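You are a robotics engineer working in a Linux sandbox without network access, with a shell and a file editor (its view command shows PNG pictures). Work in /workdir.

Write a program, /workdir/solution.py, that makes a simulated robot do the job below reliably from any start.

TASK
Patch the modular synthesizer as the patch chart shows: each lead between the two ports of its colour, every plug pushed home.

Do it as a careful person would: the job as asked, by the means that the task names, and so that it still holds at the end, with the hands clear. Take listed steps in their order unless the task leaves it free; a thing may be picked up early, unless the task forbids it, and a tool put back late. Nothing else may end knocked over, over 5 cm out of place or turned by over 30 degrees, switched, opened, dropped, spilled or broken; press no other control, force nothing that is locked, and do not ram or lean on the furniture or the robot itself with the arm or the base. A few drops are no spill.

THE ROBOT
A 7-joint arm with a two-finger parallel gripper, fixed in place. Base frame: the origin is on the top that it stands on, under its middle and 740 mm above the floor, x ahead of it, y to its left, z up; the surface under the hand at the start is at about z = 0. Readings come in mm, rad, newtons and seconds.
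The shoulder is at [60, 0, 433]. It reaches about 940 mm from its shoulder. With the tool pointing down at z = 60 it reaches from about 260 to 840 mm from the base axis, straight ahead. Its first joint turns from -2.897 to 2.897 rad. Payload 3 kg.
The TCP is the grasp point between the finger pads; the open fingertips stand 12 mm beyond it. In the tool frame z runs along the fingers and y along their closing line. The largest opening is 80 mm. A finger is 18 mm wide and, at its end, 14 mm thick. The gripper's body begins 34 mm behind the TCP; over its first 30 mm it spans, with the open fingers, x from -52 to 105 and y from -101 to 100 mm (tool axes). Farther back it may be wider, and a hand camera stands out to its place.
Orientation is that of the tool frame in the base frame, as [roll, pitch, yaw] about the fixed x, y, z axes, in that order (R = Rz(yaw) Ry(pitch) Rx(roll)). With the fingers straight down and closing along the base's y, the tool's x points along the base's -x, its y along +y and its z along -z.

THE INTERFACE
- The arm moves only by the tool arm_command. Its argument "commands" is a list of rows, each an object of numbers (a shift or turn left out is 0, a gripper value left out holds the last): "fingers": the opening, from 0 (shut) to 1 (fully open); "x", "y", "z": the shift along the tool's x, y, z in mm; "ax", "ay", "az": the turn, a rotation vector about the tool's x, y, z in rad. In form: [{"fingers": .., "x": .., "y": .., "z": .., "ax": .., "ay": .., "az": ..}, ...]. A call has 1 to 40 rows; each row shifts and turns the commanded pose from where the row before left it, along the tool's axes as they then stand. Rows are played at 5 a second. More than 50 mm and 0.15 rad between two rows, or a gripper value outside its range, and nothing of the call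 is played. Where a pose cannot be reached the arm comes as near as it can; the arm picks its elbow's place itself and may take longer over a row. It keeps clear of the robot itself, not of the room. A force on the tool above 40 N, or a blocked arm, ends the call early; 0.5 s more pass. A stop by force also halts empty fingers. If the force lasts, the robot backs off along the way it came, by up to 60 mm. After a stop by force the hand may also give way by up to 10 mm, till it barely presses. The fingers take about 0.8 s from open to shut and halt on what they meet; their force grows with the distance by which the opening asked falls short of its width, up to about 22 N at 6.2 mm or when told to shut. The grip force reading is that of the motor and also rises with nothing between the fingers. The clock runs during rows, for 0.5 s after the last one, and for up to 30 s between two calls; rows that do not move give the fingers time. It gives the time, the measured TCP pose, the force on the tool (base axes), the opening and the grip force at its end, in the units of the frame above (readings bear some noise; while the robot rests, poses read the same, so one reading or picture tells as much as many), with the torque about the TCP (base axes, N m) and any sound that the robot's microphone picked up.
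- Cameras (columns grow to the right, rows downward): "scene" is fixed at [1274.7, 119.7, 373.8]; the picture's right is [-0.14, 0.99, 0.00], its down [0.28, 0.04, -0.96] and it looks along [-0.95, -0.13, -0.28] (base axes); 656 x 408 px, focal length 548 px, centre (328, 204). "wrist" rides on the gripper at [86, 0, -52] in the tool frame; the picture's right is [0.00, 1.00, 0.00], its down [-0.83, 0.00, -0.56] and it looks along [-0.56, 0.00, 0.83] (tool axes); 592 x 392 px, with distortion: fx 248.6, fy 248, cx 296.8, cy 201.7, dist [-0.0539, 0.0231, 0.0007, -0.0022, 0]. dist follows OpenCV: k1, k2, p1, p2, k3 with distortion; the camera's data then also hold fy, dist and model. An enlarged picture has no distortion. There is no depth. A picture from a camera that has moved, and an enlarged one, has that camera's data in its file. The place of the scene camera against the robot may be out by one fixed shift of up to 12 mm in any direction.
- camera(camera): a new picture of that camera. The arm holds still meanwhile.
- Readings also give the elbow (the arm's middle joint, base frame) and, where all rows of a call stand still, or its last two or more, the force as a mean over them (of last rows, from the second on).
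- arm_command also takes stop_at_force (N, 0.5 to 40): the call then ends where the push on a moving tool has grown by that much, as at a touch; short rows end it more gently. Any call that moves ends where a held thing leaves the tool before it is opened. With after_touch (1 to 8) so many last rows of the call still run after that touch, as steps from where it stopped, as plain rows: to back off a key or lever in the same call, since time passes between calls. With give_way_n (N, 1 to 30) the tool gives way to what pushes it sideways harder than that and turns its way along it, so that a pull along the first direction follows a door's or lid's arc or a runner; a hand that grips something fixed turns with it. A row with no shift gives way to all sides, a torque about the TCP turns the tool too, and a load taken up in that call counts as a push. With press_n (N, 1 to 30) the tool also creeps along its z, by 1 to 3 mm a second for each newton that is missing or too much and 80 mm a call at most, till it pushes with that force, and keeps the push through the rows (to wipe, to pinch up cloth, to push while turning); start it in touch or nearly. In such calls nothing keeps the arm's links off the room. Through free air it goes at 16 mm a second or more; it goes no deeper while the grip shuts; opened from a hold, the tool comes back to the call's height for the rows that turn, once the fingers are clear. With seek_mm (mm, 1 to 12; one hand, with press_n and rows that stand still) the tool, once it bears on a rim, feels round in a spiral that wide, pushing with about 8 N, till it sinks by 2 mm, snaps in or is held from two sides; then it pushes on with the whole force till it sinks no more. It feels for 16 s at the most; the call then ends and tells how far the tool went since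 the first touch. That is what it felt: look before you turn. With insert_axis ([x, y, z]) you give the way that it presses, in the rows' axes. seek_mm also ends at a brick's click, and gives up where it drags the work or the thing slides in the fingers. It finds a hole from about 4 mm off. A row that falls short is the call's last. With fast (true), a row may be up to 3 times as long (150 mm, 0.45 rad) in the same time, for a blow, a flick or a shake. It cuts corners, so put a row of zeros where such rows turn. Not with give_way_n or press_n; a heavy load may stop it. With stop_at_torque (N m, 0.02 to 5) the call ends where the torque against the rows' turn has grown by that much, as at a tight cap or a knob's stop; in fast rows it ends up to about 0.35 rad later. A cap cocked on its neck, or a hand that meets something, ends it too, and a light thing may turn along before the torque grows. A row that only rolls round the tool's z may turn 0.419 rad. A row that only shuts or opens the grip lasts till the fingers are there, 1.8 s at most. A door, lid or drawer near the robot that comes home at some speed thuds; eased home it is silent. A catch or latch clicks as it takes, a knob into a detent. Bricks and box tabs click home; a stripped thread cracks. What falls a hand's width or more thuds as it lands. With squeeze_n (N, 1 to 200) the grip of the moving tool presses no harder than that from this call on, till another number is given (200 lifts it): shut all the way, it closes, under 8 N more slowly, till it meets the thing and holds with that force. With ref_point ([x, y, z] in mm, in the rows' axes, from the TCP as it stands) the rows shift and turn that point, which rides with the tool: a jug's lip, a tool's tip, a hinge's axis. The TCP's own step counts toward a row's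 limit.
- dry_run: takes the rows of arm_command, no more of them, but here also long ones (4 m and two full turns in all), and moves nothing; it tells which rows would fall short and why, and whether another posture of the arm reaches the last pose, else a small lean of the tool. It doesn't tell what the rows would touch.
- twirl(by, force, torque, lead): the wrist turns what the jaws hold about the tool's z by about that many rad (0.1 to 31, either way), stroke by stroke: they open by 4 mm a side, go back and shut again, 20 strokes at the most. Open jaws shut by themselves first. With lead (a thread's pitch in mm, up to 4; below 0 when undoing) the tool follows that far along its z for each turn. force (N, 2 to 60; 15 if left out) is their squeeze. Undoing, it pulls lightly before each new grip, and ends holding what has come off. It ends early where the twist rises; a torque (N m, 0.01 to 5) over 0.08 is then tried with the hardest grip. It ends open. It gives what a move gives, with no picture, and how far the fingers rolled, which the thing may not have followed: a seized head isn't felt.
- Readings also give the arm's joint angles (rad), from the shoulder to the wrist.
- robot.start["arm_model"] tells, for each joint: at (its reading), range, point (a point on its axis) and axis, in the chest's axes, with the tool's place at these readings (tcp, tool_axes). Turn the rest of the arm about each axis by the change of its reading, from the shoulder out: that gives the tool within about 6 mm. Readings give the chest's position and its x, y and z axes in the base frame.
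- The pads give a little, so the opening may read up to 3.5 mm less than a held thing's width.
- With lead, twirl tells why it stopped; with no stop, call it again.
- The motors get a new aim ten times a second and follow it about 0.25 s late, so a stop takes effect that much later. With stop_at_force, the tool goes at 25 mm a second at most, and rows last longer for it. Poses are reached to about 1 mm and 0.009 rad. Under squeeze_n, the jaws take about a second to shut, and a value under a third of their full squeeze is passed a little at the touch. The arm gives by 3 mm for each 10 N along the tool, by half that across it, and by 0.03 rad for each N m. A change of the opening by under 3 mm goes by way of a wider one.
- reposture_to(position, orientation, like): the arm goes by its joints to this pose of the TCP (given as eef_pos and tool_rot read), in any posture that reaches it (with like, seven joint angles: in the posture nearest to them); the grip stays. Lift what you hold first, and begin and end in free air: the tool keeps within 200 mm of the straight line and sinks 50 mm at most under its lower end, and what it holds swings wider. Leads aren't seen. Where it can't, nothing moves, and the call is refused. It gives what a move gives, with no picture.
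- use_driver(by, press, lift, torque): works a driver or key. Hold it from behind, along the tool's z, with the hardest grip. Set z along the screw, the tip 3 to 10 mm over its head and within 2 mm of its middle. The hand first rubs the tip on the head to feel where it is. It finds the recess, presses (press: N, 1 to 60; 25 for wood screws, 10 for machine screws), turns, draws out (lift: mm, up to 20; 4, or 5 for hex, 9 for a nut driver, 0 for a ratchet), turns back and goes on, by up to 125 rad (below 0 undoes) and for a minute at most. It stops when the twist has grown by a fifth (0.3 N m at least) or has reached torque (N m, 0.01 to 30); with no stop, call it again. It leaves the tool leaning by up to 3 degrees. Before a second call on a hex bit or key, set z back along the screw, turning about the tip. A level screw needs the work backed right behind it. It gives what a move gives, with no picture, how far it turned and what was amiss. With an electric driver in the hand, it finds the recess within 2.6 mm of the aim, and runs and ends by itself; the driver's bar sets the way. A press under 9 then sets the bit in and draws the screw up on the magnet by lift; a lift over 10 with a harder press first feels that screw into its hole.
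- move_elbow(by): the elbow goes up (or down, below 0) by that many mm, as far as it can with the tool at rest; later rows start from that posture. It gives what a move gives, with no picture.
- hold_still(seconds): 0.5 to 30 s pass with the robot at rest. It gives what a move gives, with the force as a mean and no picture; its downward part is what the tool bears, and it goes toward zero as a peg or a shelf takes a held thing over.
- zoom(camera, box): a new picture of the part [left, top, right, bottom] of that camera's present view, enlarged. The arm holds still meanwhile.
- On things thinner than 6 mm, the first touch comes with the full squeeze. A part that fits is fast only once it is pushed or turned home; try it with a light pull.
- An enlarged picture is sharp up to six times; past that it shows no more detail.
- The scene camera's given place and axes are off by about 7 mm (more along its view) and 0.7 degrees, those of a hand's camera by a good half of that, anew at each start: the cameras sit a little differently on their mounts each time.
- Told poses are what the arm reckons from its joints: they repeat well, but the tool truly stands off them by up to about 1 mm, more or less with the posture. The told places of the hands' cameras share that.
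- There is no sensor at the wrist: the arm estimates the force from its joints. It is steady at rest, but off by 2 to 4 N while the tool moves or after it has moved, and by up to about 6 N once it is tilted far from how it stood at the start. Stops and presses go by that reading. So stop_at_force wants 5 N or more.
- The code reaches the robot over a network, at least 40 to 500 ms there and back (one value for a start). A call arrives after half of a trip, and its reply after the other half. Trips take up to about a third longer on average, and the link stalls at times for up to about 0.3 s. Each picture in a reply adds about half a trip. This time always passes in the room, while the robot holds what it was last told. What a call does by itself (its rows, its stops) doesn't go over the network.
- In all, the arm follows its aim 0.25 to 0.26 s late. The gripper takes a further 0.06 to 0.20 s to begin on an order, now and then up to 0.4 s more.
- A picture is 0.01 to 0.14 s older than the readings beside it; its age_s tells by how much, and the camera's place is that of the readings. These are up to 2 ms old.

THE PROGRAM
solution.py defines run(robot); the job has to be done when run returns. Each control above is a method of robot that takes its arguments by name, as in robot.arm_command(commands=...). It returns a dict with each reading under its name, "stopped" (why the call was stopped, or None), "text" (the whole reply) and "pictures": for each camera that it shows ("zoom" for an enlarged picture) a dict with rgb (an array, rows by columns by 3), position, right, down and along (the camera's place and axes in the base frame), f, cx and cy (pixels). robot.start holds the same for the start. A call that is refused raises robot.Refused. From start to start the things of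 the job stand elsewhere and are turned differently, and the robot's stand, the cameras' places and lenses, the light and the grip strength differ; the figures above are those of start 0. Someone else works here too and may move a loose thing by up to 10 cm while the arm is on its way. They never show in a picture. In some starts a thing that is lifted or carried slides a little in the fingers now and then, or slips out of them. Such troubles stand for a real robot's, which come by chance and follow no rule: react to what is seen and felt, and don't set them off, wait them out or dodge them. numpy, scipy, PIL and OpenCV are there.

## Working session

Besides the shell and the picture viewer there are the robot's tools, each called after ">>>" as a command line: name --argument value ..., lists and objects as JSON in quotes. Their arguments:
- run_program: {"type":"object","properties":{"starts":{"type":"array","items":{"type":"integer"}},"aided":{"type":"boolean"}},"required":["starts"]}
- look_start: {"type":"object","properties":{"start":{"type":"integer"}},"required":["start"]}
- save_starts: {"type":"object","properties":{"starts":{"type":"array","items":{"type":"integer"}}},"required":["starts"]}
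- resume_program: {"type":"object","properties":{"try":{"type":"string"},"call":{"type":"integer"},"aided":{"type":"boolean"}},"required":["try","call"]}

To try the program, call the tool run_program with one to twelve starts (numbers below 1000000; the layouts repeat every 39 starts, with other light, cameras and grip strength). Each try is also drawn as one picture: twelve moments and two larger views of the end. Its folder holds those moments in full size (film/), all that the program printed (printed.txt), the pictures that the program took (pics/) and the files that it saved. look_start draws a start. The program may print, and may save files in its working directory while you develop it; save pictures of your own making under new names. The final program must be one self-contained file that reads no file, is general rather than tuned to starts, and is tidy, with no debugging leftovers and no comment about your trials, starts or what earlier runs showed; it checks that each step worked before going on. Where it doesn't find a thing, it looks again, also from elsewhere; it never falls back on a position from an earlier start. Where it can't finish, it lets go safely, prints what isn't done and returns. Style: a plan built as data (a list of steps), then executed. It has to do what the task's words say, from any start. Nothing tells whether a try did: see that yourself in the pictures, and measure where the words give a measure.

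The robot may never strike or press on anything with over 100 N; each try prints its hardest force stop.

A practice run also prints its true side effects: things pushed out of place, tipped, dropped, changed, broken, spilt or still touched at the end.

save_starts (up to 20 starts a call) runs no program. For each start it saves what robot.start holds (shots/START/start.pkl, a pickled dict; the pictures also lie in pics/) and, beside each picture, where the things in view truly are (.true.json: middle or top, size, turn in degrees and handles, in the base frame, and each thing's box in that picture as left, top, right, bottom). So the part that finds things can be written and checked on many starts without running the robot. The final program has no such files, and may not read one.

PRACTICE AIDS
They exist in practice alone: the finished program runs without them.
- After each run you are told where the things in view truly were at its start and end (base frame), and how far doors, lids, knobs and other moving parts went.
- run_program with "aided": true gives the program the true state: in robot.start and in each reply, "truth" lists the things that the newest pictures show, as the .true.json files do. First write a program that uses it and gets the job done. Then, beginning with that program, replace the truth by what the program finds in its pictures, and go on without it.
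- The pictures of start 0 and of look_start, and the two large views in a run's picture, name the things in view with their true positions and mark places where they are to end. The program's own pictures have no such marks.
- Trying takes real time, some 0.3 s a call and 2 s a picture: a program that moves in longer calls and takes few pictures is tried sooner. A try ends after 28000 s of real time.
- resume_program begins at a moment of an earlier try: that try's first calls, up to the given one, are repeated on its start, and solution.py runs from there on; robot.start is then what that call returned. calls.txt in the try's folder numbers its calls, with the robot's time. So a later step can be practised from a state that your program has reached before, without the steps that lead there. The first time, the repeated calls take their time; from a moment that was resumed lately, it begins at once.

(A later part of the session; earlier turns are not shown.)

```bash
cd /workdir; cat src/e_plan.py
```

```text
# ---------------------------------------------------------------- room for the hand

def box_surface(low, high, spacing):
    ticks = [np.linspace(a, b, int(np.ceil((b - a) / spacing)) + 1) for a, b in zip(low, high)]
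    points = np.array(list(itertools.product(*ticks)))
    return points[(np.isclose(points, low) | np.isclose(points, high)).any(1)]


def box_distance(points, low, high):
    low, high = np.asarray(low), np.asarray(high)
    beyond = [np.maximum(low[..., k] - points[..., k], points[..., k] - high[..., k]) for k in range(3)]
    return np.sqrt(sum(np.maximum(b, 0) ** 2 for b in beyond)) + np.minimum(np.max(beyond, axis=0), 0)


def from_hands(points, hands, boxes):
    """For each pose of the hand, how far each point is from the nearest of these boxes on it."""
    local = np.array([hand.local(points) for hand in hands], np.float32)
    return np.min([box_distance(local, low, high) for low, high in boxes.astype(np.float32)], axis=0)


def brushing(cable, hands):
    """For each pose: about how many of the cable's points the hand touches or has between its fingers."""
    return np.clip(1 - from_hands(cable, hands, SPAN_BOXES) / 7, 0, 1.5).sum(1)


def beads(spots, height, radius):
    """Upright rods as balls: rows of x, y, z and radius."""
    return np.reshape([[*(spot + UP * z), radius] for spot in spots for z in np.linspace(0, height, 6)], (-1, 4))


BODY_POINTS = np.vstack([box_surface(low, high, 14 if high[2] > -100 else 45) for low, high in BODY_BOXES])
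FINGER_POINTS = np.vstack([box_surface(low, high, 9) for low, high in FINGER_BOXES])


class Room:
    """What the hand and the arm have to keep clear of: blocks and rigid balls, and, if they can, cables."""

    def __init__(self, bench, panel, chart, floor, filled=(), cables=()):
        self.bench, self.panel, base = bench, panel, Pose(np.zeros(3), np.eye(3))
        self.blocks = [(base, [-2000, -2000, -100], [2000, 2000, floor]), *((base, low, high) for low, high in STAND_BOXES)]
        self.blocks += [block for block in ((panel, CASE_LOW, CASE_HIGH), (bench, SHELF_LOW, SHELF_HIGH), (chart, CARD_LOW, CARD_HIGH))
                        if block[0]]
        self.cables = np.vstack([np.zeros((0, 3)), *cables])
        if panel:
            self.blocks += [(panel, low, high) for low, high in CHEEK_BOXES]
            self.jacks = [panel.place(jack_spot(port)) for port in filled]
            self.balls = np.vstack([beads(panel.place(knob_spots()), KNOB_HEIGHT - 6, KNOB_RADIUS),
                                    beads(self.jacks, BARREL_LENGTH - 3, BARREL_RADIUS), beads(self.jacks, BODY_LENGTH - 4, RELIEF_RADII[1])])

    def gaps(self, points):
        """The distance of each point from the nearest block."""
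        return np.min([box_distance(frame.local(points), low, high) for frame, low, high in self.blocks], axis=0)

    def settled(self, plug):
        """The plug resting on what lies under it, if it was measured to do nearly that."""
        radii = np.array([TIP_RADIUS, BARREL_RADIUS, BARREL_RADIUS]) * np.linalg.norm(plug.axis[:2])
        gap = self.gaps(plug.front - np.outer([-TIP_LENGTH, 0, BARREL_LENGTH], plug.axis) - np.outer(radii, UP)).min()
        return Plug(plug.front - UP * gap, plug.axis) if -4 < gap < 2.5 else plug

    def crowding(self, hands):
        """For each pose: 0 with ample room, more as it gets tight, infinite where the hand would touch a rigid thing."""
        fingers, body = (np.minimum(self.gaps(np.array([hand.place(points) for hand in hands])).min(1),
                                    (from_hands(self.balls[:, :3], hands, boxes) - self.balls[:, 3]).min(1))
                         for points, boxes in ((FINGER_POINTS, SPAN_BOXES[-1:]), (BODY_POINTS, BODY_BOXES)))
        cost = excess(14 - body, 5) + excess(5 - fingers, 5) + brushing(self.cables, hands) / 14
        return np.where((fingers > 0.5) & (body > 2), cost, np.inf)

    def crowding_along(self, path):
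        return self.crowding([pose for pose in poses_along(path, 40) if pose.at[2] < 290] or path[-1:]).max()

    def snagging(self, tips):
        """The cost of an upright plug's tip going through these places, where it might hook a cable or pin it down."""
        swept = np.vstack([np.linspace(start, end, 12) for start, end in zip(tips, tips[1:])])
        near = self.cables[np.linalg.norm(self.cables - tips[-1], axis=1) < 130]
        return np.clip(1.5 - distances(near, swept + UP * TIP_LENGTH / 2).min(1) / 10, 0, 1).sum() / 1.5


# ---------------------------------------------------------------- grips and routes

Grip = namedtuple("Grip", "cost plug hand held")
Route = namedtuple("Route", "grip side descent lift carry leaving")

# Angles in degrees between plug and fingers, with their costs. Above 0 the tip points to the camera's side.
SLANTS = {36: 0.4, 40: 0.1, 43: 0, 48: 0.1, 54: 0.4, 60: 1, -45: 3, -54: 2.7, -62: 2.4, -72: 2, -84: 2}
# Angles in degrees from the synthesizer's front at which a lead's free end may be laid, with their costs.
TRAILS = {0: 0, -15: 0.3, 15: 0.3, -30: 0.8, 30: 0.8, -45: 1.8, 45: 1.8, -60: 3, 60: 3}
# Heights of the tip as it arrives above the jack, with their costs: over the cables, or under them.
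ARRIVALS = {25: 0, 7: 0.6, 70: 0.8}


def held_plug(slant, depth):
    """A plug in the tool frame, at `slant` to the fingers, whose corner reaches `depth` past its axis."""
    axis = np.array([np.sin(abs(slant)), np.cos(slant)])
    point = FINGER_CORNER * [-1, 1] - depth * np.array([-axis[1], axis[0]])
    enters, leaves = (-FINGER_CORNER[0] - point[0]) / axis[0], np.min((FINGER_CORNER - point) / axis)
    x, z = point + axis * ((enters + leaves) / 2 + GRIP_SPOT)
    return Plug(np.array([x * np.sign(slant), 0, z]), np.array([np.sin(slant), 0, np.cos(slant)]))


def hand_holding(held, plug, side):
    """The hand pose at which `held` coincides with `plug`, the hand leaning out to `side` of it."""
    return Pose(plug.front, axes_from(plug.axis, side)) @ Pose(held.front, axes_from(held.axis, -UP)).inverse()


def hand_over(held, spot, side):
    """The hand pose at which the held plug stands upright with its tip at the spot."""
    return hand_holding(held, Plug(spot + UP * TIP_LENGTH, -UP), side)


def before(hand, by):
    """The pose on the way down to a grip."""
    return hand.shifted(unit(UP - hand.axes[:, 2]) * by)


def grips_for(plug, cable, room, neighbours):
    """Ways to take hold of a loose plug: rolled round it, or askew, so that the pads turn it as they shut.

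    A hand that pushes the plug's own cable moves the plug, so that costs as much as touching other leads.
    """
    upper, spot = unit(UP - plug.axis * plug.axis[2] + 1e-6), plug.front - plug.axis * GRIP_SPOT
    if abs(plug.axis[2]) > 0.8:
        stances = [(roll, 0, 0) for roll in range(-180, 180, 20)]
    else:
        stances = [(roll, skew, (roll / 40) ** 2 + (skew / 14) ** 2) for roll in (0, -12, 12, -25, 25) for skew in (0, -12, 12, -22, 22)]
    cables = np.vstack([cable[np.linalg.norm(cable - spot, axis=1) > 28], room.cables[np.linalg.norm(room.cables - spot, axis=1) < 50]])
    barrels = np.reshape([other.front - other.axis * back for other in neighbours for back in range(2, 30, 5)], (-1, 3))
    depths, grips = np.array([10.5, 9, 7, 5.2, 4.2, 3.4]), []
    for (slant, penalty), (roll, skew, awkwardness) in itertools.product(SLANTS.items(), stances):
        axis = turn(upper * np.radians(skew)) @ plug.axis
        helds = [held_plug(np.radians(slant), depth) for depth in depths]
        hands = [hand_holding(held, Plug(spot + axis * GRIP_SPOT, axis), turn(axis * np.radians(roll)) @ upper) for held in helds]
        costs = room.crowding(hands) + (depths[0] - depths) / 5
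        best = np.argmin(costs)
        descent = [before(hands[best], by) for by in (0, 12, 25, 45)]
        touching = brushing(cables, descent).max() + excess(BARREL_RADIUS + 2.5 - from_hands(barrels, descent, SPAN_BOXES).min(initial=99), 1)
        grips.append(Grip(costs[best] + penalty + awkwardness + touching, plug, hands[best], helds[best]))
    return grips


def likeness(grip, routes):
    """About how many of the routes have this grip."""
    return sum(np.exp(-np.linalg.norm(grip.hand.axes - route.grip.hand.axes) / 0.5) for route in routes)


def swing_between(start, goal):
    return wrapped(heading_of(goal) - heading_of(start))


def arrivals(start, jack, direction, room):
    """The tip's last places on its way from `start`, coming in from that direction, with their costs."""
    for height, cost in ARRIVALS.items():
        tips = [jack + direction * 65 + UP * (height + 20), jack + direction * 30 + UP * (height + 3), jack + UP * height]
        yield cost + room.snagging([start, *tips, jack]), tips


def free_carries(grip, jack, side, room, partner):
    """Paths for a lead's first plug: set the hanging end down, then draw the plug to above the jack."""
    for (angle, cost), reach, swing in itertools.product(TRAILS.items(), (205, 170), (0, -0.6, 0.6, -1.2, 1.2)):
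        trail, first_side = turn(UP * np.radians(angle)) @ -room.panel.axes[:, 1], turn(UP * swing) @ side
        if max(trail @ side, trail @ first_side) > 0.35 or not 290 < np.linalg.norm((jack + trail * 150)[:2]) < 740:
            continue
        landing = jack + trail * reach
        start = landing + first_side * 55 - UP * (room.gaps(landing + UP * 20) - 20).clip(0, PANEL_HEIGHT - MAT_THICKNESS)
        crossed = distances(room.jacks, np.linspace(jack, landing, 12)).min(1)
        cost += excess(45 - crossed, 22).sum() + (205 - reach) / 60 + abs(swing) * 0.7
        # The hand pushes the cable away from its own side; if that is to the back, the cable drags the free end along.
        cost += excess(trail @ side + 0.5, 0.4) + excess(-side @ room.panel.axes[:, 1], 0.3)
        # A cable that is bowed away from a partner jack in the row ahead would later flop over the jacks between them.
        bow = np.cross(trail, -side)[2] * np.sign((partner - jack) @ room.panel.axes[:, 0])
        cost += min(excess(0.3 - bow, 0.17), 12) * ((jack - partner) @ room.panel.axes[:, 1] > ROW_PITCH / 2)
        cost += excess(MAT_FRONT + 45 - room.bench.local([landing, start])[:, 1].min(), 25)
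        for extra, tips in arrivals(start + UP * 120, jack, unit((start - jack) * [1, 1, 0]), room):
            # The higher the plug arrives, the nearer to the case its cable drags the free end.
            rest = room.panel.local(jack + trail * min(175 - 1.2 * (tips[-1] - jack)[2], 145))
            extra += excess(65 - box_distance(rest, CASE_LOW, CASE_HIGH), 10)
            sides = [turn(UP * swing * share) @ side for share in (1, 1, 0.3, 0.1, 0)]
            yield cost + extra, list(zip([start + UP * 180, start + UP * 120, *tips], sides))


def tethered_carries(grip, jack, side, room, anchor):
    """Paths for a lead's second plug, within the cable's reach of the first."""
    forwards, start = -room.panel.axes[:, 1], tip_of(grip.plug)
    for swing, out, height in itertools.product((0, -0.9, 0.9), (0, 60), (50, 130)):
        direction = turn(UP * swing) @ side
        stage = jack + direction * 85 + forwards * out + UP * height
        span = np.linalg.norm(stage + UP * TIP_LENGTH - anchor)
        cost = abs(swing) / 3 + out / 100 + height / 200 + excess(span - 0.8 * CABLE_LENGTH, 15)
        cost += room.snagging([start + UP * 35, (start + stage) / 2 + UP * height / 2, stage])
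        for extra, tips in arrivals(stage, jack, direction, room):
            yield cost + extra, [(tip, side) for tip in (stage, *tips)]


def ways_out(hand, room):
    """From a thing that was let go to a hub, with their costs; the hand turns only once it is above the leads."""
    back = hand.shifted(-hand.axes[:, 2] * 45)
    clears = ((0, hand.shifted(-hand.axes[:, 2] * 100)), (0.2, back.shifted(UP * 40)))
    ways = [(cost + extra, [back, clear, clear.at_height(max(clear.at[2], ABOVE_LEADS)), hub])
            for (cost, hub), (extra, clear) in itertools.product(hubs_for(hand), clears)]
    return [(cost + room.crowding_along(way), way) for cost, way in ways]


def ways_in(hand, room):
    """From a hub down to a grip, with their costs; the last pose but one is for a last look at the plug."""
    near = before(hand, 70)
    ways = [(cost, [hub, Pose(near.at, between(near, hub).axes).at_height(max(near.at[2] + 20, 220)), near, hand])
            for cost, hub in hubs_for(hand)]
    descending = room.crowding([before(hand, by) for by in (12, 22, 35, 50)]).max()
    return [(cost + max(room.crowding_along(way[:3]), descending), way) for cost, way in ways]


class Planner:
    """A best-first search for the way to grip a plug and bring it to the jack.

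    `partner` is the jack for the lead's other end, which is in if `tethered`; routes that are like the `failed` ones cost more.
    Each stage checks one more part of a route and yields what may follow, with the least that it can cost.
    The arm's joints are followed outwards from the seated plug, for each posture that reaches it.
    """

    def __init__(self, linkage, room, jack, partner, tethered, failed):
        self.linkage, self.room, self.jack, self.partner, self.tethered, self.failed = linkage, room, jack, partner, tethered, failed
        self.sides = [turn(UP * angle) @ room.panel.axes[:, 1] for angle in np.radians(np.arange(0, 360, 10))]
        self.slants, self.crowdings, self.stances = set(), {}, {}

    def best_route(self, grips):
        order, queue = itertools.count(), []
        costs = [grip.cost + 5 * likeness(grip, self.failed) for grip in grips]
        found = [(cost, partial(self.take, cost, grip)) for grip, cost in zip(grips, costs)]
        for count in range(2500):
            for cost, stage in found:
                if np.isfinite(cost):
                    heapq.heappush(queue, (cost, next(order), stage))
            if not queue:
                break
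            cost, _, stage = heapq.heappop(queue)
            if isinstance(stage, Route):
                trace("route", "slant %.0f" % np.degrees(np.arctan2(stage.grip.held.axis[0], stage.grip.held.axis[2])), "skew %.0f" % np.degrees(stage.grip.plug.axis @ stage.grip.hand.axes[:, 1]), "lean %.0f" % np.degrees(wrapped(azimuth(stage.side) - azimuth(self.room.panel.axes[:, 1]))), "cost %.1f grip %.1f" % (cost, stage.grip.cost), "n", count, "via", *[((p.place(tip_of(stage.grip.held)) - self.jack) @ self.room.panel.axes).round() for p in (stage.carry[-4], stage.carry[-2])])  #DEV
                return stage
            found = stage()
        trace("route none", count, len(grips))  #DEV
        return None

    def strains(self, postures, path):
        track = self.linkage.follow(postures, path)
        return 0.6 * self.linkage.strain(track, self.room), track[-1]

    def take(self, cost, grip):
        """Check the way to the grip. A first plug needs only the best grip of each slant."""
        if tuple(grip.held.axis) in self.slants:
            return
        postures = self.linkage.postures(grip.hand)
        if len(postures):
            ways = [(extra + self.strains(postures, way[::-1])[0].min(), way) for extra, way in ways_in(grip.hand, self.room)]
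            extra, descent = min(ways, key=lambda item: item[0])
            yield cost + extra, partial(self.lean, cost + extra, grip, descent)

    def lean(self, cost, grip, descent):
        """Choose the side that the hand leans to at the jack."""
        slant = tuple(grip.held.axis)
        if slant in self.slants:
            return
        if not self.tethered:
            self.slants.add(slant)
        hands = [hand_over(grip.held, self.jack - UP * TIP_LENGTH, side) for side in self.sides]
        if tuple(grip.held.front) not in self.crowdings:
            self.crowdings[tuple(grip.held.front)] = self.room.crowding(hands)
        for side, seated, crowding in zip(self.sides, hands, self.crowdings[tuple(grip.held.front)]):
            total = cost + crowding + (swing_between(grip.hand, seated) / (1.2 if self.tethered else 4)) ** 2
            total += 20 * (distances(self.room.jacks, self.jack + side * ROW_PITCH) < 22).any()  # a plug right under the fingers
            total += sum(1.5 * np.exp(-np.linalg.norm(side - route.side) / 0.4) for route in self.failed)
            yield total, partial(self.seat, total, Route(grip, side, descent, [], None, [seated]))

    def seat(self, cost, route):
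        """Check the way out from the jack, and choose the carry."""
        (seated,), stance = route.leaving, tuple(np.r_[route.grip.held.axis, route.side])
        if stance not in self.stances:
            postures, ways = self.linkage.postures(seated), ways_out(seated, self.room)
            strains = np.array([extra + self.strains(postures, [seated] + way)[0] for extra, way in ways])
            easy = np.isfinite(strains).any(0)
            self.stances[stance] = postures[easy], strains.min(0)[easy], [ways[k][1] for k in strains.argmin(0)[easy]]
        postures, strains, exits = self.stances[stance]
        carries = (tethered_carries if self.tethered else free_carries)(route.grip, self.jack, route.side, self.room, self.partner)
        for extra, places in sorted(carries, key=lambda carry: carry[0])[:12] if len(postures) else []:
            costs = cost + extra + strains
            yield costs.min(), partial(self.carry, costs, route, places, postures, exits)

    def carry(self, costs, route, places, postures, exits):
        """Check the carry, and choose the hub that the arm comes from."""
        hand, carry = route.grip.hand, [hand_over(route.grip.held, tip, side) for tip, side in places]
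        if self.tethered:
            lifted = hand.shifted(UP * 35 + unit((self.partner - route.grip.plug.front) * [1, 1, 0] + 1e-6) * 8)
            carry = [lifted, between(lifted, carry[0]).at_height(max(carry[0].at[2], lifted.at[2]))] + carry
        crowding = self.room.crowding_along(carry)
        if not np.isfinite(crowding):
            return
        strains, postures = self.strains(postures, route.leaving + carry[::-1])
        costs = costs + crowding + strains / 2
        if not self.tethered:
            hub, above = route.descent[:2]
            lift = [hand.shifted(UP * 40), Pose(hand.at, above.axes).at_height(200), hub]
            starts = [(extra, [hub], route._replace(lift=lift, carry=[hub] + carry)) for extra, hub in hubs_for(carry[0])]
        else:
            starts = [(0, route.descent, route._replace(carry=carry))]
            starts += [(0.5, way, route._replace(carry=carry, descent=way)) for _, way in ways_in(hand, self.room)]
        for extra, way, whole in starts:
            yield costs.min() + extra, partial(self.begin, costs + extra, whole, postures, exits, way + carry[:1])

    def begin(self, costs, route, postures, exits, way):
        """Check the way from the hub, and then the whole path forwards, as the joints don't quite retrace their track."""
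        strains, postures = self.strains(postures, way[::-1])
        costs = costs + strains / 2
        for k in np.argsort(costs)[:3]:
            whole = route._replace(leaving=route.leaving + exits[k])
            path = (whole.carry if whole.lift else whole.descent + whole.carry) + whole.leaving
            if np.isfinite(costs[k]):
                yield costs[k] + excess(self.strains(postures[k:k + 1], path)[0][0] - 2, 1.5), whole


def lengths_along(cable, start):
    """About how much cable there is from `start` to each of its points."""
    spans = distances(np.vstack([start, cable]), np.vstack([start, cable]))
    lengths = dijkstra(np.where(spans < 28, spans, 0), indices=0)
    return np.where(np.isfinite(lengths), lengths, spans[0])[1:]


def hand_down(spot, heading, tilt):
    """The hand pointing downwards; high up near the robot's base it leans outwards, or the elbow would fold too far."""
    lean = np.clip((400 - np.linalg.norm(spot[:2])) / 150, 0, 0.5) * np.clip((spot[2] - 75) / 30, 0, 1)
    return Pose(spot, turn(np.cross(UP, level(azimuth(spot))) * lean) @ hand_axes(heading, tilt))


def pinches_for(cable, spot, room):
    """The cable's points, with a place, a heading and a tilt to pinch it there, best first: near the spot, with room, and square to it."""
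    pinches, lengths = [], lengths_along(cable, spot)
    for k in np.unique(cable // 14, axis=0, return_index=True)[1]:
        if distances(room.jacks, cable[k] - UP * 25).min(initial=99) < 35:
            continue
        apart = np.linalg.norm(cable - cable[k], axis=1)
        at = cable[apart < 14].mean(0)
        direction = np.linalg.svd(cable[apart < 14] - at)[2][0]
        at = at + UP * max(FINGER_CORNER[1] + 6 - room.gaps(at + UP * 5), 0)
        for heading, tilt in itertools.product(azimuth(direction) + np.arange(8) * np.pi / 4, (0, -0.6, 0.6, -1.1, 1.1)):
            hand = hand_down(at, heading, tilt)
            _, across, along = np.abs(direction @ hand.axes)
            if across < 0.4 and along < 0.8:
                cost = lengths[k] / 12 + 6 * across + 3 * along + abs(tilt) + brushing(cable[apart > 25], [hand])[0] / 8
                pinches.append((cost + room.crowding([hand, before(hand, 20)]).max(), k, at, heading, tilt))
    return [pinch[1:] for pinch in sorted(pinches, key=lambda pinch: pinch[0]) if np.isfinite(pinch[0])]


def shifts_for(cable, spot, tops, wish, room):
    """Paths from a hub that pinch a lead near the spot and move it towards `wish`, as far as its slack from the `tops` allows.

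    A lead with one plug in is lifted and swung round that plug, so that its free end points away from it.
    """
    slacks = [lengths_along(cable, top) for top in tops]
    for k, at, heading, tilt in pinches_for(cable, spot, room)[:60]:
        hand, goal, swings = hand_down(at, heading, tilt), wish, [0]
        for top, slack in zip(tops, slacks):
            goal = top + (goal - top) * min(0.8 * slack[k] / np.linalg.norm(goal - top), 1)
        height = max(at[2], goal[2], room.panel.at[2] + (50 if tops else 110))
        over = np.r_[((at + goal) / 2 if tops else goal + room.panel.axes[:, 1] * 70)[:2], height]
        if len(tops) == 1:
            near = np.linalg.norm(cable - cable[k], axis=1) < 20
            onwards = np.sign((slacks[0][near] - slacks[0][near].mean()) @ cable[near] @ hand.axes[:, 0])
            swings = wrapped(azimuth(goal - tops[0]) - azimuth(onwards * level(heading))) * np.array([0.9, 0.45])
            over = tops[0] + unit(level(azimuth(over - tops[0])) + 0.45 * UP) * np.linalg.norm(goal - tops[0])
        for swing in swings:
            path = [hub_for(hand, tilted=True), before(hand, 50), hand, hand_down(np.r_[at[:2], height], heading, tilt),
                    hand_down(over, heading + swing / 2, tilt / 3), hand_down(goal, heading + swing, 0)]
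            if np.isfinite(room.crowding_along(path)):
                yield path
```

```bash
cd /workdir; head -c 29000 src/f_job.py
```

```text
# ---------------------------------------------------------------- the job

Step = namedtuple("Step", "action arguments")


class Job:
    """What is known of the scene, and the actions that the plan's steps name."""

    def __init__(self, robot):
        self.arm = Arm(robot)
        self.panel = self.pattern = self.chart = self.gains = None
        self.bench = None      # where the panel first stood, square to the mat and the shelf
        self.biases = [np.zeros(3)]  # by how much the seated plugs seemed to be off their jacks
        self.patch = {}        # colour -> its two ports
        self.filled = {}       # port -> how many pops had been heard when its plug was last known to be home
        self.standing = {}     # port -> how far above home a plug seems to stand that wasn't heard to snap in
        self.cables = {}       # colour -> points on that lead, as far as the last look showed it
        self.whereabouts = {}  # colour -> where its loose plugs are expected
        self.failed = defaultdict(list)  # port -> routes that didn't work
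        self.fumbles = Counter()         # colour -> how often its plug wasn't caught, as the lead lies now
        self.shifts = Counter()          # colour -> how often it was to be laid anew; poorer grips will do then
        self.clearings = Counter()       # port -> how often another lead was to be moved off it
        self.pushes = Counter()          # port -> how often its standing plug was pushed without a snap
        self.inspected = False           # whether all ports were looked at since a lead was last touched

    def jack(self, port):
        return self.panel.place(jack_spot(port))

    def anchors(self, colour):
        return [self.jack(port) for port in self.patch[colour] if port in self.filled]

    def stands_in(self, port):
        return self.standing.get(port, np.inf) < TIP_LENGTH - 4

    @property
    def backwards(self):
        return azimuth(self.panel.axes[:, 1])

    @property
    def table(self):
        return self.panel.at[2] - PANEL_HEIGHT if self.panel else 0.0

    def room(self, but=None):
        cables = [points for colour, points in self.cables.items() if colour != but]
        return Room(self.bench, self.panel, self.chart, self.table + MAT_THICKNESS, self.filled, cables)

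    def in_free_air(self, points):
        """Which points lie where a lead can be."""
        gaps = Room(self.bench, self.panel, self.chart, self.table).gaps(points)
        return (gaps > 0.5) & (points[..., 2] < self.panel.at[2] + 170) & (self.chart.local(points)[..., 2] > 8)

    # -- looking

    def look_from(self, poses):
        """A view from each of the poses that is in reach; the arm comes and goes by way of a hub."""
        arm, views = self.arm, []
        first, last = (pose if pose.at[2] > HUB_HEIGHT else hub_for(pose, tilted=True) for pose in (poses[0], poses[-1]))
        if not arm.prepare([first, poses[0]], [*poses[1:], last], self.room()):
            return [view for pose in poses for view in self.look_from([pose])] if len(poses) > 1 else []
        for pose in poses:
            arm.move(pose, opening=0)
            views.append(arm.look())
        arm.move(last)
        return views

    def look_at_panel(self, *places):
        """Views from these eyes in the panel's frame, each with its swing and pitch towards the back."""
        views = self.look_from([self.arm.looking(self.panel.place(eye), self.backwards + swing, pitch) for eye, swing, pitch in places])
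        if len(views) < min(len(places), 3):
            raise Setback("too few views are in reach")
        return views

    def look_over(self, *spots):
        """Each colour's silhouettes in views along a zigzag from the first spot to the last; also takes stock."""
        local = self.panel.local(spots)
        y, height, pitch, nearest = (max(local[0, 1], -150) - 25, 215, 0.3, 330) if local[0, 1] < -60 else (-20, 275, 0.05, 365)
        xs = np.arange(-400, 400, 10)
        radii = np.linalg.norm(self.panel.place([[[x, y - out, 0] for x in xs] for out in (0, 75, 200)])[..., :2], axis=-1)
        xs = xs[(radii[:2].min(0) > nearest) & (radii.max(0) < 740)]
        low = np.clip(local[:, 0].min() - 70, xs.min(), xs.max() - 150)
        high = np.clip(local[:, 0].max() + 70, low + 150, xs.max())
        xs = np.linspace(low, high, max(int(round((high - low) / 85)) + 1, 3))
        xs = xs[::-1] if self.panel.local(self.arm.pose.at)[0] > xs.mean() else xs
        views = self.look_at_panel(*(((x, y - 75 * (k % 2), height + 15 * (k % 2)), 0, pitch + 0.2 * (k % 2)) for k, x in enumerate(xs)))
        return self.take_stock(views)

    def take_stock(self, views):
        """Note where the panel stands and the cables run, and revise which ports are filled where the views leave no doubt."""
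        panel, spots = follow_panel(views, self.panel, self.pattern), [jack_spot(port) for port in PORTS]
        if np.linalg.norm(panel.place(spots) - self.panel.place(spots), axis=1).max() > 1.8:
            trace("MOVED", self.panel.local(panel.at), np.degrees(azimuth(panel.axes[:, 0] @ self.panel.axes)))  #DEV
            self.panel = panel
        silhouettes = {colour: [Silhouette(view, colour, self.gains) for view in views] for colour in self.patch}
        for colour, ports in self.patch.items():
            self.cables[colour] = find_cable(silhouettes[colour], self.in_free_air)
            rises = [rise_in(silhouettes[colour], self.jack(port)) for port in ports]
            if any(r != np.inf for r in rises) or any(p in self.filled for p in ports): trace("rises", colour, *[r if r is None else round(r, 1) for r in rises])  #DEV
            for port, rise in zip(ports, rises):
                if rise is not None:
                    self.revise(colour, port, rise)
        return silhouettes

    def revise(self, colour, port, rise):
        """A plug snaps as it goes home and pops as it comes out. Without those sounds, it takes two pushes or two looks."""
        known = self.filled.get(port)
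        if rise < 1.2 and (known is not None or self.pushes[port] > 1):
            self.filled[port] = self.arm.pops
        elif known is None or known < self.arm.pops:
            if known is not None: trace("UNFILLED", colour, port, rise)  #DEV
            self.standing[port] = rise
            if self.filled.pop(port, None) is not None:
                self.whereabouts[colour] = self.jack(port)
        elif rise == np.inf:
            trace("DOUBT", colour, port)  #DEV
            self.filled[port] = -1

    def loose_end(self, colour):
        """Where the last look showed the free end of a lead that has one plug in, or the middle of any other."""
        cable, anchors = self.cables[colour], self.anchors(colour)
        if len(cable) < 8:
            return self.whereabouts.get(colour, self.panel.place([0, -130, 0]))
        pieces = connected_components(distances(cable, cable) < 50)[1]
        cable = cable[pieces == np.argmax(np.bincount(pieces))]  # the others are specks of that colour elsewhere
        if len(anchors) == 1:
            return cable[np.argmax(lengths_along(cable, anchors[0] + UP * BODY_LENGTH))]
        return np.median(cable, axis=0)

    # -- survey

    def find_panel(self):
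        """Find the panel roughly in the pictures at hand, or else by swivelling the hand; then look at it from above."""
        arm = self.arm
        matches = [match_panel(View(picture)) for picture in arm.robot.start["pictures"].values()]
        arm.move(arm.pose.at_height(max(arm.pose.at[2], HUB_HEIGHT)), opening=0)
        for swing, tilt in ((0, 0), (-0.9, 0.3), (0.9, 0.3), (0, 0.6)):
            if max(score for score, _ in matches) < 0.66:
                pose = Pose(arm.pose.at, hand_axes(azimuth(arm.pose.at) + np.pi + swing, tilt)).at_height(HUB_HEIGHT + 50)
                arm.move(pose)
                matches.append(match_panel(arm.look()))
        score, panel = max(matches, key=lambda match: match[0])
        trace("match", [m[0] for m in matches], panel and panel.at)  #DEV
        if score < 0.55:
            raise Setback("the synthesizer wasn't found")
        self.bench = self.panel = panel
        views = self.look_from([arm.looking(panel.place([0, -40, 330]), azimuth(panel.at) + np.pi)])
        for score, panel in map(match_panel, views):
            trace("match", score, panel and panel.at)  #DEV
            if score > 0.6:
                self.bench = self.panel = panel
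        return views

    def survey(self):
        arm = self.arm
        self.bench = self.panel = self.chart = None
        overhead = self.find_panel()
        ahead = self.look_at_panel(((90, -70, 300), 0.25, 0.65), ((0, -20, 330), 0, 0.75), ((-90, -70, 300), -0.25, 0.65))
        down = self.look_at_panel(((-130, -110, 270), -0.3, 0.15), ((0, -160, 290), 0, 0.15), ((130, -110, 270), 0.3, 0.15), ((0, -60, 290), 0, 0))
        self.panel = align_columns(overhead + down, self.panel)
        for reach in (14, 4):
            self.panel, arm.correction = adjust_panel(overhead + ahead + down, self.panel, arm.correction, reach)
        self.bench, self.gains, self.pattern = self.panel, white_gains(down, self.panel), panel_print(down, self.panel)
        face, readings = find_chart(ahead, self.panel), []
        for view in ahead:
            with contextlib.suppress(Setback):
                readings.append(read_chart(view, face, self.gains))
        if not readings or any(patch != readings[0][0] for patch, _ in readings):
            raise Setback("the chart couldn't be read")
        self.patch, self.chart = readings[0]
        self.take_stock(down)
        self.whereabouts = {colour: self.loose_end(colour) for colour in self.patch}

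    # -- one plug

    def search(self, colour, port):
        """The lead's loose plugs, and the views of them: first where they are expected, then all about the synthesizer."""
        def wanted(points):
            free = [np.linalg.norm(points - anchor - UP * 18, axis=-1) > 22 for anchor in self.anchors(colour)]
            return np.all([self.in_free_air(points), *free], axis=0)

        looked, places = [], [self.panel.place([x, y, 0]) for y in (-130, 0) for x in (0, -170, 170)]
        for _ in range(4):
            looked.append(self.whereabouts[colour])
            silhouettes = self.look_over(looked[-1], self.jack(port))[colour]
            if port in self.filled or self.stands_in(port):
                return [], silhouettes
            plugs = [self.room().settled(plug) for plug in find_plugs(silhouettes, wanted)]
            self.whereabouts[colour] = np.mean([middle_of(plug) for plug in plugs], axis=0) if plugs else self.loose_end(colour)
            if plugs:
                break
            if distances(looked, self.whereabouts[colour]).min() < 40:
                if len(self.cables[colour]) > 25 and len(looked) > 1:
                    break
                self.whereabouts[colour] = places[np.argmax(distances(places, looked).min(1).clip(0, 120))]
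        return plugs, silhouettes

    def pick(self, colour, grip, descent, silhouettes):
        arm, (_, plug, hand, held) = self.arm, grip
        arm.move(*descent[1:-1], opening=OPENING)
        nearest = sorted(silhouettes, key=lambda silhouette: np.linalg.norm(silhouette.view.pose.at - plug.front))[:3]
        closeup = Silhouette(arm.look(), colour, self.gains)
        closer, shares = fit_plug(nearest + [closeup], plug)
        trace("pick", colour, self.panel.local(plug.front), plug.axis @ self.panel.axes, "refit", closer.front - plug.front, shares, "held", held.front)  #DEV
        # The fingers or the cable may hide much of the plug from so near; then its colour has to show where it was.
        shift = np.linalg.norm(closer.front - plug.front)
        in_place = shift < 2 and (closeup.inset(plug.front - np.outer([4, 10, 16, 22], plug.axis)) > 1).sum() >= 3
        if not (shares[-1] > 0.5 and shift < 8 or in_place):
            raise Setback(f"the {colour} plug isn't where it was seen")
        closer = self.room().settled(closer) if shares[-1] > 0.5 else plug
        hand = Pose(closer.front, axes_from(closer.axis, hand.axes[:, 1])) @ Pose(plug.front, axes_from(plug.axis, hand.axes[:, 1])).inverse() @ hand
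        arm.move(before(hand, 28), step=25)
        if not arm.feel(hand, force=12, step=5) and not arm.feel(hand, force=10, step=3) and arm.miss(hand) > 2.5:
            raise Setback(f"something lay in the hand's way to the {colour} plug")
        snapshot(self, "grip")  #DEV
        arm.fingers(0)
        trace("grip", arm.opening, arm.pose.at - hand.at)  #DEV
        if not 8.7 < arm.opening < 12:
            raise Setback(f"the fingers missed the {colour} plug's barrel")

    def check_hold(self, colour):
        if self.arm.opening < 7:
            raise Setback(f"the {colour} plug slipped out of the fingers")

    def measure(self, colour, nominal, last, pressed):
        """The plug in the tool frame; as it was last, if a lead or the case hides it."""
        self.check_hold(colour)
        seen, score = fit_held(*self.arm.look_between_fingers(nominal.front - nominal.axis * 10), nominal, pressed)
        return seen if score > 0.36 else last

    def insert(self, colour, jack, route, room):
        """Feel for the jack and push the plug in.

        Further tries aim nearer and farther, the way that the camera judges worst.
        """
        arm, nominal, side = self.arm, route.grip.held, route.side
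        jack, held = jack + np.median(self.biases, axis=0), nominal
        for attempt, offset in enumerate((-0.4, -0.4, -4.5, 4)):
            held, aim = self.measure(colour, nominal, held, attempt > 0), jack + side * offset
            if held.axis @ nominal.axis < 0.96 or not np.isfinite(room.crowding([hand_over(held, aim - UP * 8, side)])[0]):
                raise Setback(f"the {colour} plug has slid too far in the fingers")
            arm.move(hand_over(held, aim + UP * 7, side), step=12)
            arm.move(hand_over(held, aim + UP * 2.5, side), step=8)
            snapshot(self, "aim")  #DEV
            sank, snapped = arm.press_down(11, 4.5)
            if sank and not snapped:
                _, snapped = arm.press_down(18, 1)
            self.check_hold(colour)
            off = arm.pose.place(held.front) - jack
            trace("seek", off @ self.panel.axes, snapped, "bias", np.median(self.biases, axis=0) @ self.panel.axes)  #DEV
            if snapped:
                self.biases.append(np.median(self.biases, axis=0) + (off * [1, 1, 0]).clip(-1.5, 1.5))
                return
            astray = np.linalg.norm((off - side * offset)[:2]) > 9 or off[2] < -4  # the panel isn't where it was
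            stands = arm.pose.carry(self.measure(colour, nominal, held, True))
            off = stands.front - jack
            trace("stands", off @ self.panel.axes, stands.axis)  #DEV
            if sank and -3 < off[2] < 9.5 and np.linalg.norm(off[:2]) < 6 and stands.axis[2] < -0.97:
                return self.push_again(colour, jack, route, off[2])
            arm.move(arm.pose.shifted(UP * max(TIP_LENGTH + 9 - off[2], 9)), step=12)
            if astray:
                break
        raise Setback(f"the {colour} plug didn't find its jack")

    def push_again(self, colour, jack, route, rise):
        """Take a new, unstrained grip of a plug that stands about `rise` above home, and push."""
        arm, nominal = self.arm, route.grip.held
        arm.fingers(BARREL_RADIUS * 2 + 7)
        arm.move(hand_over(nominal, jack + UP * (max(rise, 3) - TIP_LENGTH), route.side), step=8)
        arm.fingers(0)
        self.check_hold(colour)
        arm.press_down(22, 1)

    def push_home(self, colour, port, silhouettes):
        """Take hold of a plug that stands in its jack, from the side with the most room, and push it."""
        arm, room = self.arm, self.room(but=colour)
        plug = Plug(self.jack(port) + UP * max(self.standing[port], 0), -UP)
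        grips = [grip for grip in grips_for(plug, self.cables[colour], room, []) if np.isfinite(grip.cost)]
        for grip in sorted(grips, key=lambda grip: grip.cost + 5 * likeness(grip, self.failed[port]))[:25]:
            cost, descent = min(ways_in(grip.hand, room), key=lambda way: way[0])
            if np.isfinite(cost) and arm.prepare(descent, [], room):
                trace("push_home", "slant %.0f" % np.degrees(np.arctan2(grip.held.axis[0], grip.held.axis[2])), "lean %.0f" % np.degrees(wrapped(azimuth(-grip.hand.axes[:, 2]) - self.backwards)), grip.cost, cost)  #DEV
                self.failed[port].append(Route(grip, level(azimuth(-grip.hand.axes[:, 2])), descent, [], [], []))
                self.pick(colour, grip, descent, silhouettes)
                self.pushes[port] += 1
                return arm.press_down(22, 1)
        raise Setback(f"the {colour} plug stands where it can't be reached")

    def swing_over(self, path, rest, room):
        """Go to the path's hub with a lead hanging from the fingers; higher up, if the robot finds no way for it."""
        arm, higher = self.arm, HUB_HEIGHT + 80
        if arm.prepare(path, rest, room):
            return True
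        if np.isfinite(arm.strain([arm.pose.at_height(higher)], room)):
            arm.move(arm.pose.at_height(higher))
        return arm.prepare([path[0].at_height(higher)] + path, rest, room)

    def put_back(self, route, room, carried):
        """Take a plug that is still in the fingers back to where it lay."""
        arm = self.arm
        arm.fingers(0)
        if arm.opening < 2:
            return
        if carried:
            way_back = arm.back_from_here(route.carry)
            if len(way_back) > 2:
                arm.skim(way_back[:-2])
            arm.move(*way_back[-2:], step=20)
        if route.lift and arm.pose.at[2] > ABOVE_LEADS + 30 and not self.swing_over(route.lift[::-1], [], room) and carried:
            return arm.move(*route.carry[:3], route.carry[2].shifted(-UP * 90), step=20)
        arm.move(*arm.back_from_here([route.grip.hand.shifted(UP * 4)] + (route.lift or route.carry)), step=20)

    def bring(self, colour, jack, route, room):
        """Carry the gripped plug to the jack and insert it, or else put it back."""
        arm, carried = self.arm, False
        try:
            if route.lift:
                arm.move(*route.lift, step=30)
                if not self.swing_over(route.carry + route.leaving[:1], route.leaving[1:], room):
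                    raise Setback("the way to the jack is out of reach")
            carried = True
            arm.move(*route.carry[:-3], step=20)
            snapshot(self, "carry")  #DEV
            arm.skim(route.carry[-3:])
            self.insert(colour, jack, route, room)
        except Setback as setback:  #DEV
            trace("TROUBLE", setback)  #DEV
            snapshot(self, "setback")  #DEV
            self.put_back(route, room, carried)  #DEV
            raise  #DEV
        except Setback:
            self.put_back(route, room, carried)
            raise

    def clear_jack(self, colour, port):
        """Move other leads off the jack, backwards and forwards by turns; every third time, let them be."""
        jack = self.jack(port)
        for other, cable in self.cables.items():
            if other != colour and (distances(cable, [jack + UP * 3, jack + UP * 10]).min(1) < 9).sum() > 1:
                self.clearings[port] += 1
                if self.clearings[port] % 3 and self.shift_cable(other, jack, backwards=self.clearings[port] % 3 == 1 + port.row):
                    raise Setback(f"the {other} lead lay over the jack")

    def fetch(self, colour, port, plugs, silhouettes):
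        """Plan a route for one of the loose plugs and follow it into the jack; with no route, lay the lead anew."""
        arm, jack = self.arm, self.jack(port)
        (partner,), room, cable = set(self.patch[colour]) - {port}, self.room(but=colour), self.cables[colour]
        grips = [grip for plug in plugs for grip in grips_for(plug, cable, room, [other for other in plugs if other is not plug])]
        grips = [grip for grip in grips if grip.cost < 12 * (1 + self.shifts[colour]) and self.fumbles[colour] < 2]
        route = Planner(arm.linkage, room, jack, self.jack(partner), partner in self.filled, self.failed[port]).best_route(grips)
        if route is None:
            self.fumbles[colour] = 0
            self.shifts[colour] += 1
            self.shift_cable(colour, self.loose_end(colour))
            raise Setback(f"no {colour} plug lay where it could be taken")
        self.failed[port].append(route)
        ahead = (route.descent, route.lift) if route.lift else (route.descent + route.carry + route.leaving[:1], route.leaving[1:])
        if not arm.prepare(*ahead, room):
            raise Setback("the way to the plug is out of reach")
        self.fumbles[colour] += 1
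        self.pick(colour, route.grip, route.descent, silhouettes)
        self.fumbles[colour] = self.pushes[port] = 0
        self.bring(colour, jack, route, room)
        if route.lift:
            self.whereabouts[colour] = jack + unit((route.carry[2].at - route.side * 55 - jack) * [1, 1, 0]) * 150

    def plug_in(self, colour, port):
        arm, known, self.inspected = self.arm, set(self.filled), False
        plugs, silhouettes = self.search(colour, port)
        if port in self.filled:
            return
        if known - set(self.filled):
            raise Setback("a plug has come out again")
        snaps = arm.snaps
        if self.stands_in(port):
            self.push_home(colour, port, silhouettes)
        else:
            self.clear_jack(colour, port)
            self.fetch(colour, port, plugs, silhouettes)
        if arm.snaps == snaps:
            self.standing[port] = 2
            raise Setback(f"the {colour} plug went in without a snap")
        arm.lean_down(2, 2, 0, 0, -4)  # the snap may come just short of the stop
        self.filled[port], self.standing[port] = arm.pops, np.inf
        self.failed[port].pop()
        snapshot(self, "in")  #DEV
        self.withdraw()
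        snapshot(self, "done")  #DEV

    def shift_cable(self, colour, spot, backwards=False):
        """Pinch a lead near the spot and move it as far as its slack allows; tells whether the hand found a way to it.

        A patched lead goes up and back or else forwards, and any other to the mat in front.
        """
        arm, room = self.arm, self.room(but=colour)
        tops = [anchor + UP * BODY_LENGTH for anchor in self.anchors(colour)]
        x, y, _ = self.panel.local(np.mean(tops or [spot], axis=0))
        patched = [x, y + 70, 110] if backwards else [x, -100, 20]
        wish = self.panel.place(patched if len(tops) == 2 else [np.clip(x * 0.6, -110, 110), -185, -25])
        for path in shifts_for(self.cables[colour], spot, tops, wish, room):
            if arm.prepare(path, [hub_for(path[-1])], room):
                trace("shift", colour, self.panel.local(path[2].at), self.panel.local(path[-1].at), "swing %.1f" % swing_between(path[2], path[-1]))  #DEV
                arm.move(path[1], opening=OPENING)
                arm.feel(path[2].shifted(-UP), force=8, step=10)
                arm.fingers(0)
                trace("pinch", arm.opening)  #DEV
                if arm.opening > 1:
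                    arm.feel(*path[3:], force=7)
                    self.whereabouts[colour] = arm.pose.at
                return True
        return False

    def shed_cable(self, attempt, start, room):
        """Give a cable that has caught on the fingers some slack, and step aside from it: each time another way."""
        arm = self.arm
        pull = arm.pose.at - start.at
        slack = arm.pose.shifted(-pull * min(25 / (np.linalg.norm(pull) + 1e-6), 1))
        away, across = level(azimuth(-slack.axes[:, 2])), slack.axes[:, 1]
        steps = [slack.shifted(by) for by in (UP * 45, away * 45, across * 25 + UP * 15, UP * 15 - across * 25)]
        steps = [step for step in steps if np.isfinite(room.crowding_along([slack, step]))] or [slack]
        arm.feel(slack, steps[attempt % len(steps)], force=8)

    def withdraw(self):
        """Let go and rise to a hub. A light pull would drag the synthesizer, so the hand feels its way among the leads."""
        arm, room = self.arm, self.room()
        arm.fingers(OPENING - 5)
        for attempt in range(8):
            start = arm.pose
            if self.chart is None or start.at[2] > HUB_HEIGHT - 20:
                return
            cost, way = min(((cost + arm.strain(way, room), way) for cost, way in ways_out(start, room)), key=lambda item: item[0])
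            trace("  withdraw", attempt, cost)  #DEV
            way = way if np.isfinite(cost) else [before(start, 20), before(start, 20).shifted(UP * 50)]
            with contextlib.suppress(Setback):
                if start.at[2] >= ABOVE_LEADS - 5 and arm.prepare([way[-1] if np.isfinite(cost) else hub_for(start)] * 2, [], room):
                    return
                if not arm.feel(*way[:3], force=max(6, 2 * attempt - 2)):
                    snapshot(self, "snag")  #DEV
                    self.shed_cable(attempt, start, room)
                elif np.isfinite(cost):
                    arm.move(way[-1], step=35)

    def inspect(self):
        """Look at every port from the front and from above. A plug that a second look leaves in doubt is to be pushed again."""
        doubted = [port for port, pops in self.filled.items() if pops < 0]
        aside = 25 if doubted else 0
        self.take_stock(self.look_at_panel(*(((x + aside, y, z), swing, pitch) for x, y, z, swing, pitch in (
            (130, -130, 190, 0.3, 0.55), (45, -170, 160, 0, 0.75), (-45, -170, 160, 0, 0.75), (-130, -130, 190, -0.3, 0.55),
            (-60, -50, 270, 0, 0.1), (60, -50, 270, 0, 0.1)))))
        for port in [port for port, pops in self.filled.items() if pops < self.arm.pops]:
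            self.filled[port] = -1
            if port in doubted:
                del self.filled[port]
                self.standing[port] = 0
        self.inspected = min(self.filled.values(), default=0) >= 0

    def is_done(self, step):
        if step.action == "plug_in":
            return step.arguments[1] in self.filled
        return self.inspected if step.action == "inspect" else bool(self.patch)


def build_plan(job):
    """A step for each plug: from right to left along the back row, so that no lead blocks a jack behind it.

    Of two jacks in the front row the one farther from the robot comes first, as the hand has to lean out beside it.
    """
    plan = []
    for colour, ports in sorted(job.patch.items(), key=lambda lead: max((port.row, port.column) for port in lead[1]), reverse=True):
        ports = sorted(ports, key=lambda port: (port.row, port.column if port.row == BACK else np.linalg.norm(job.jack(port))), reverse=True)
        plan += [Step("plug_in", (colour, port)) for port in ports]
    return plan + [Step("inspect", ())]


def execute(job, plan, most_tries):
    """Always go on with the plan's first step that isn't done, or has come undone; gives the steps left undone."""
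    tries = Counter()
    while step := next((step for step in plan if not job.is_done(step) and tries[step] < most_tries), None):
        tries[step] += 1
        try:
            checkpoint(job, step)  #DEV
            getattr(job, step.action)(*step.arguments)
        except Setback as setback:
            trace("SETBACK", setback)  #DEV
            snapshot(job, "setback")  #DEV
            print(f"{step.action}: {setback}")
            job.withdraw()
    return [step for step in plan if not job.is_done(step)]


def run(robot):
    job = Job(robot)
    if execute(job, [Step("survey", ())], 4):
        print("Not done: no lead is patched, as the synthesizer or its chart couldn't be made out.")
        return
    left = execute(job, build_plan(job), 12)
    for step in left:
        print("Not done:", step.action, *step.arguments)
    if not left:
        print("All the leads are patched.")
```

```bash
cd /workdir; tail -c +29001 src/f_job.py
```

```text
(no output)
```

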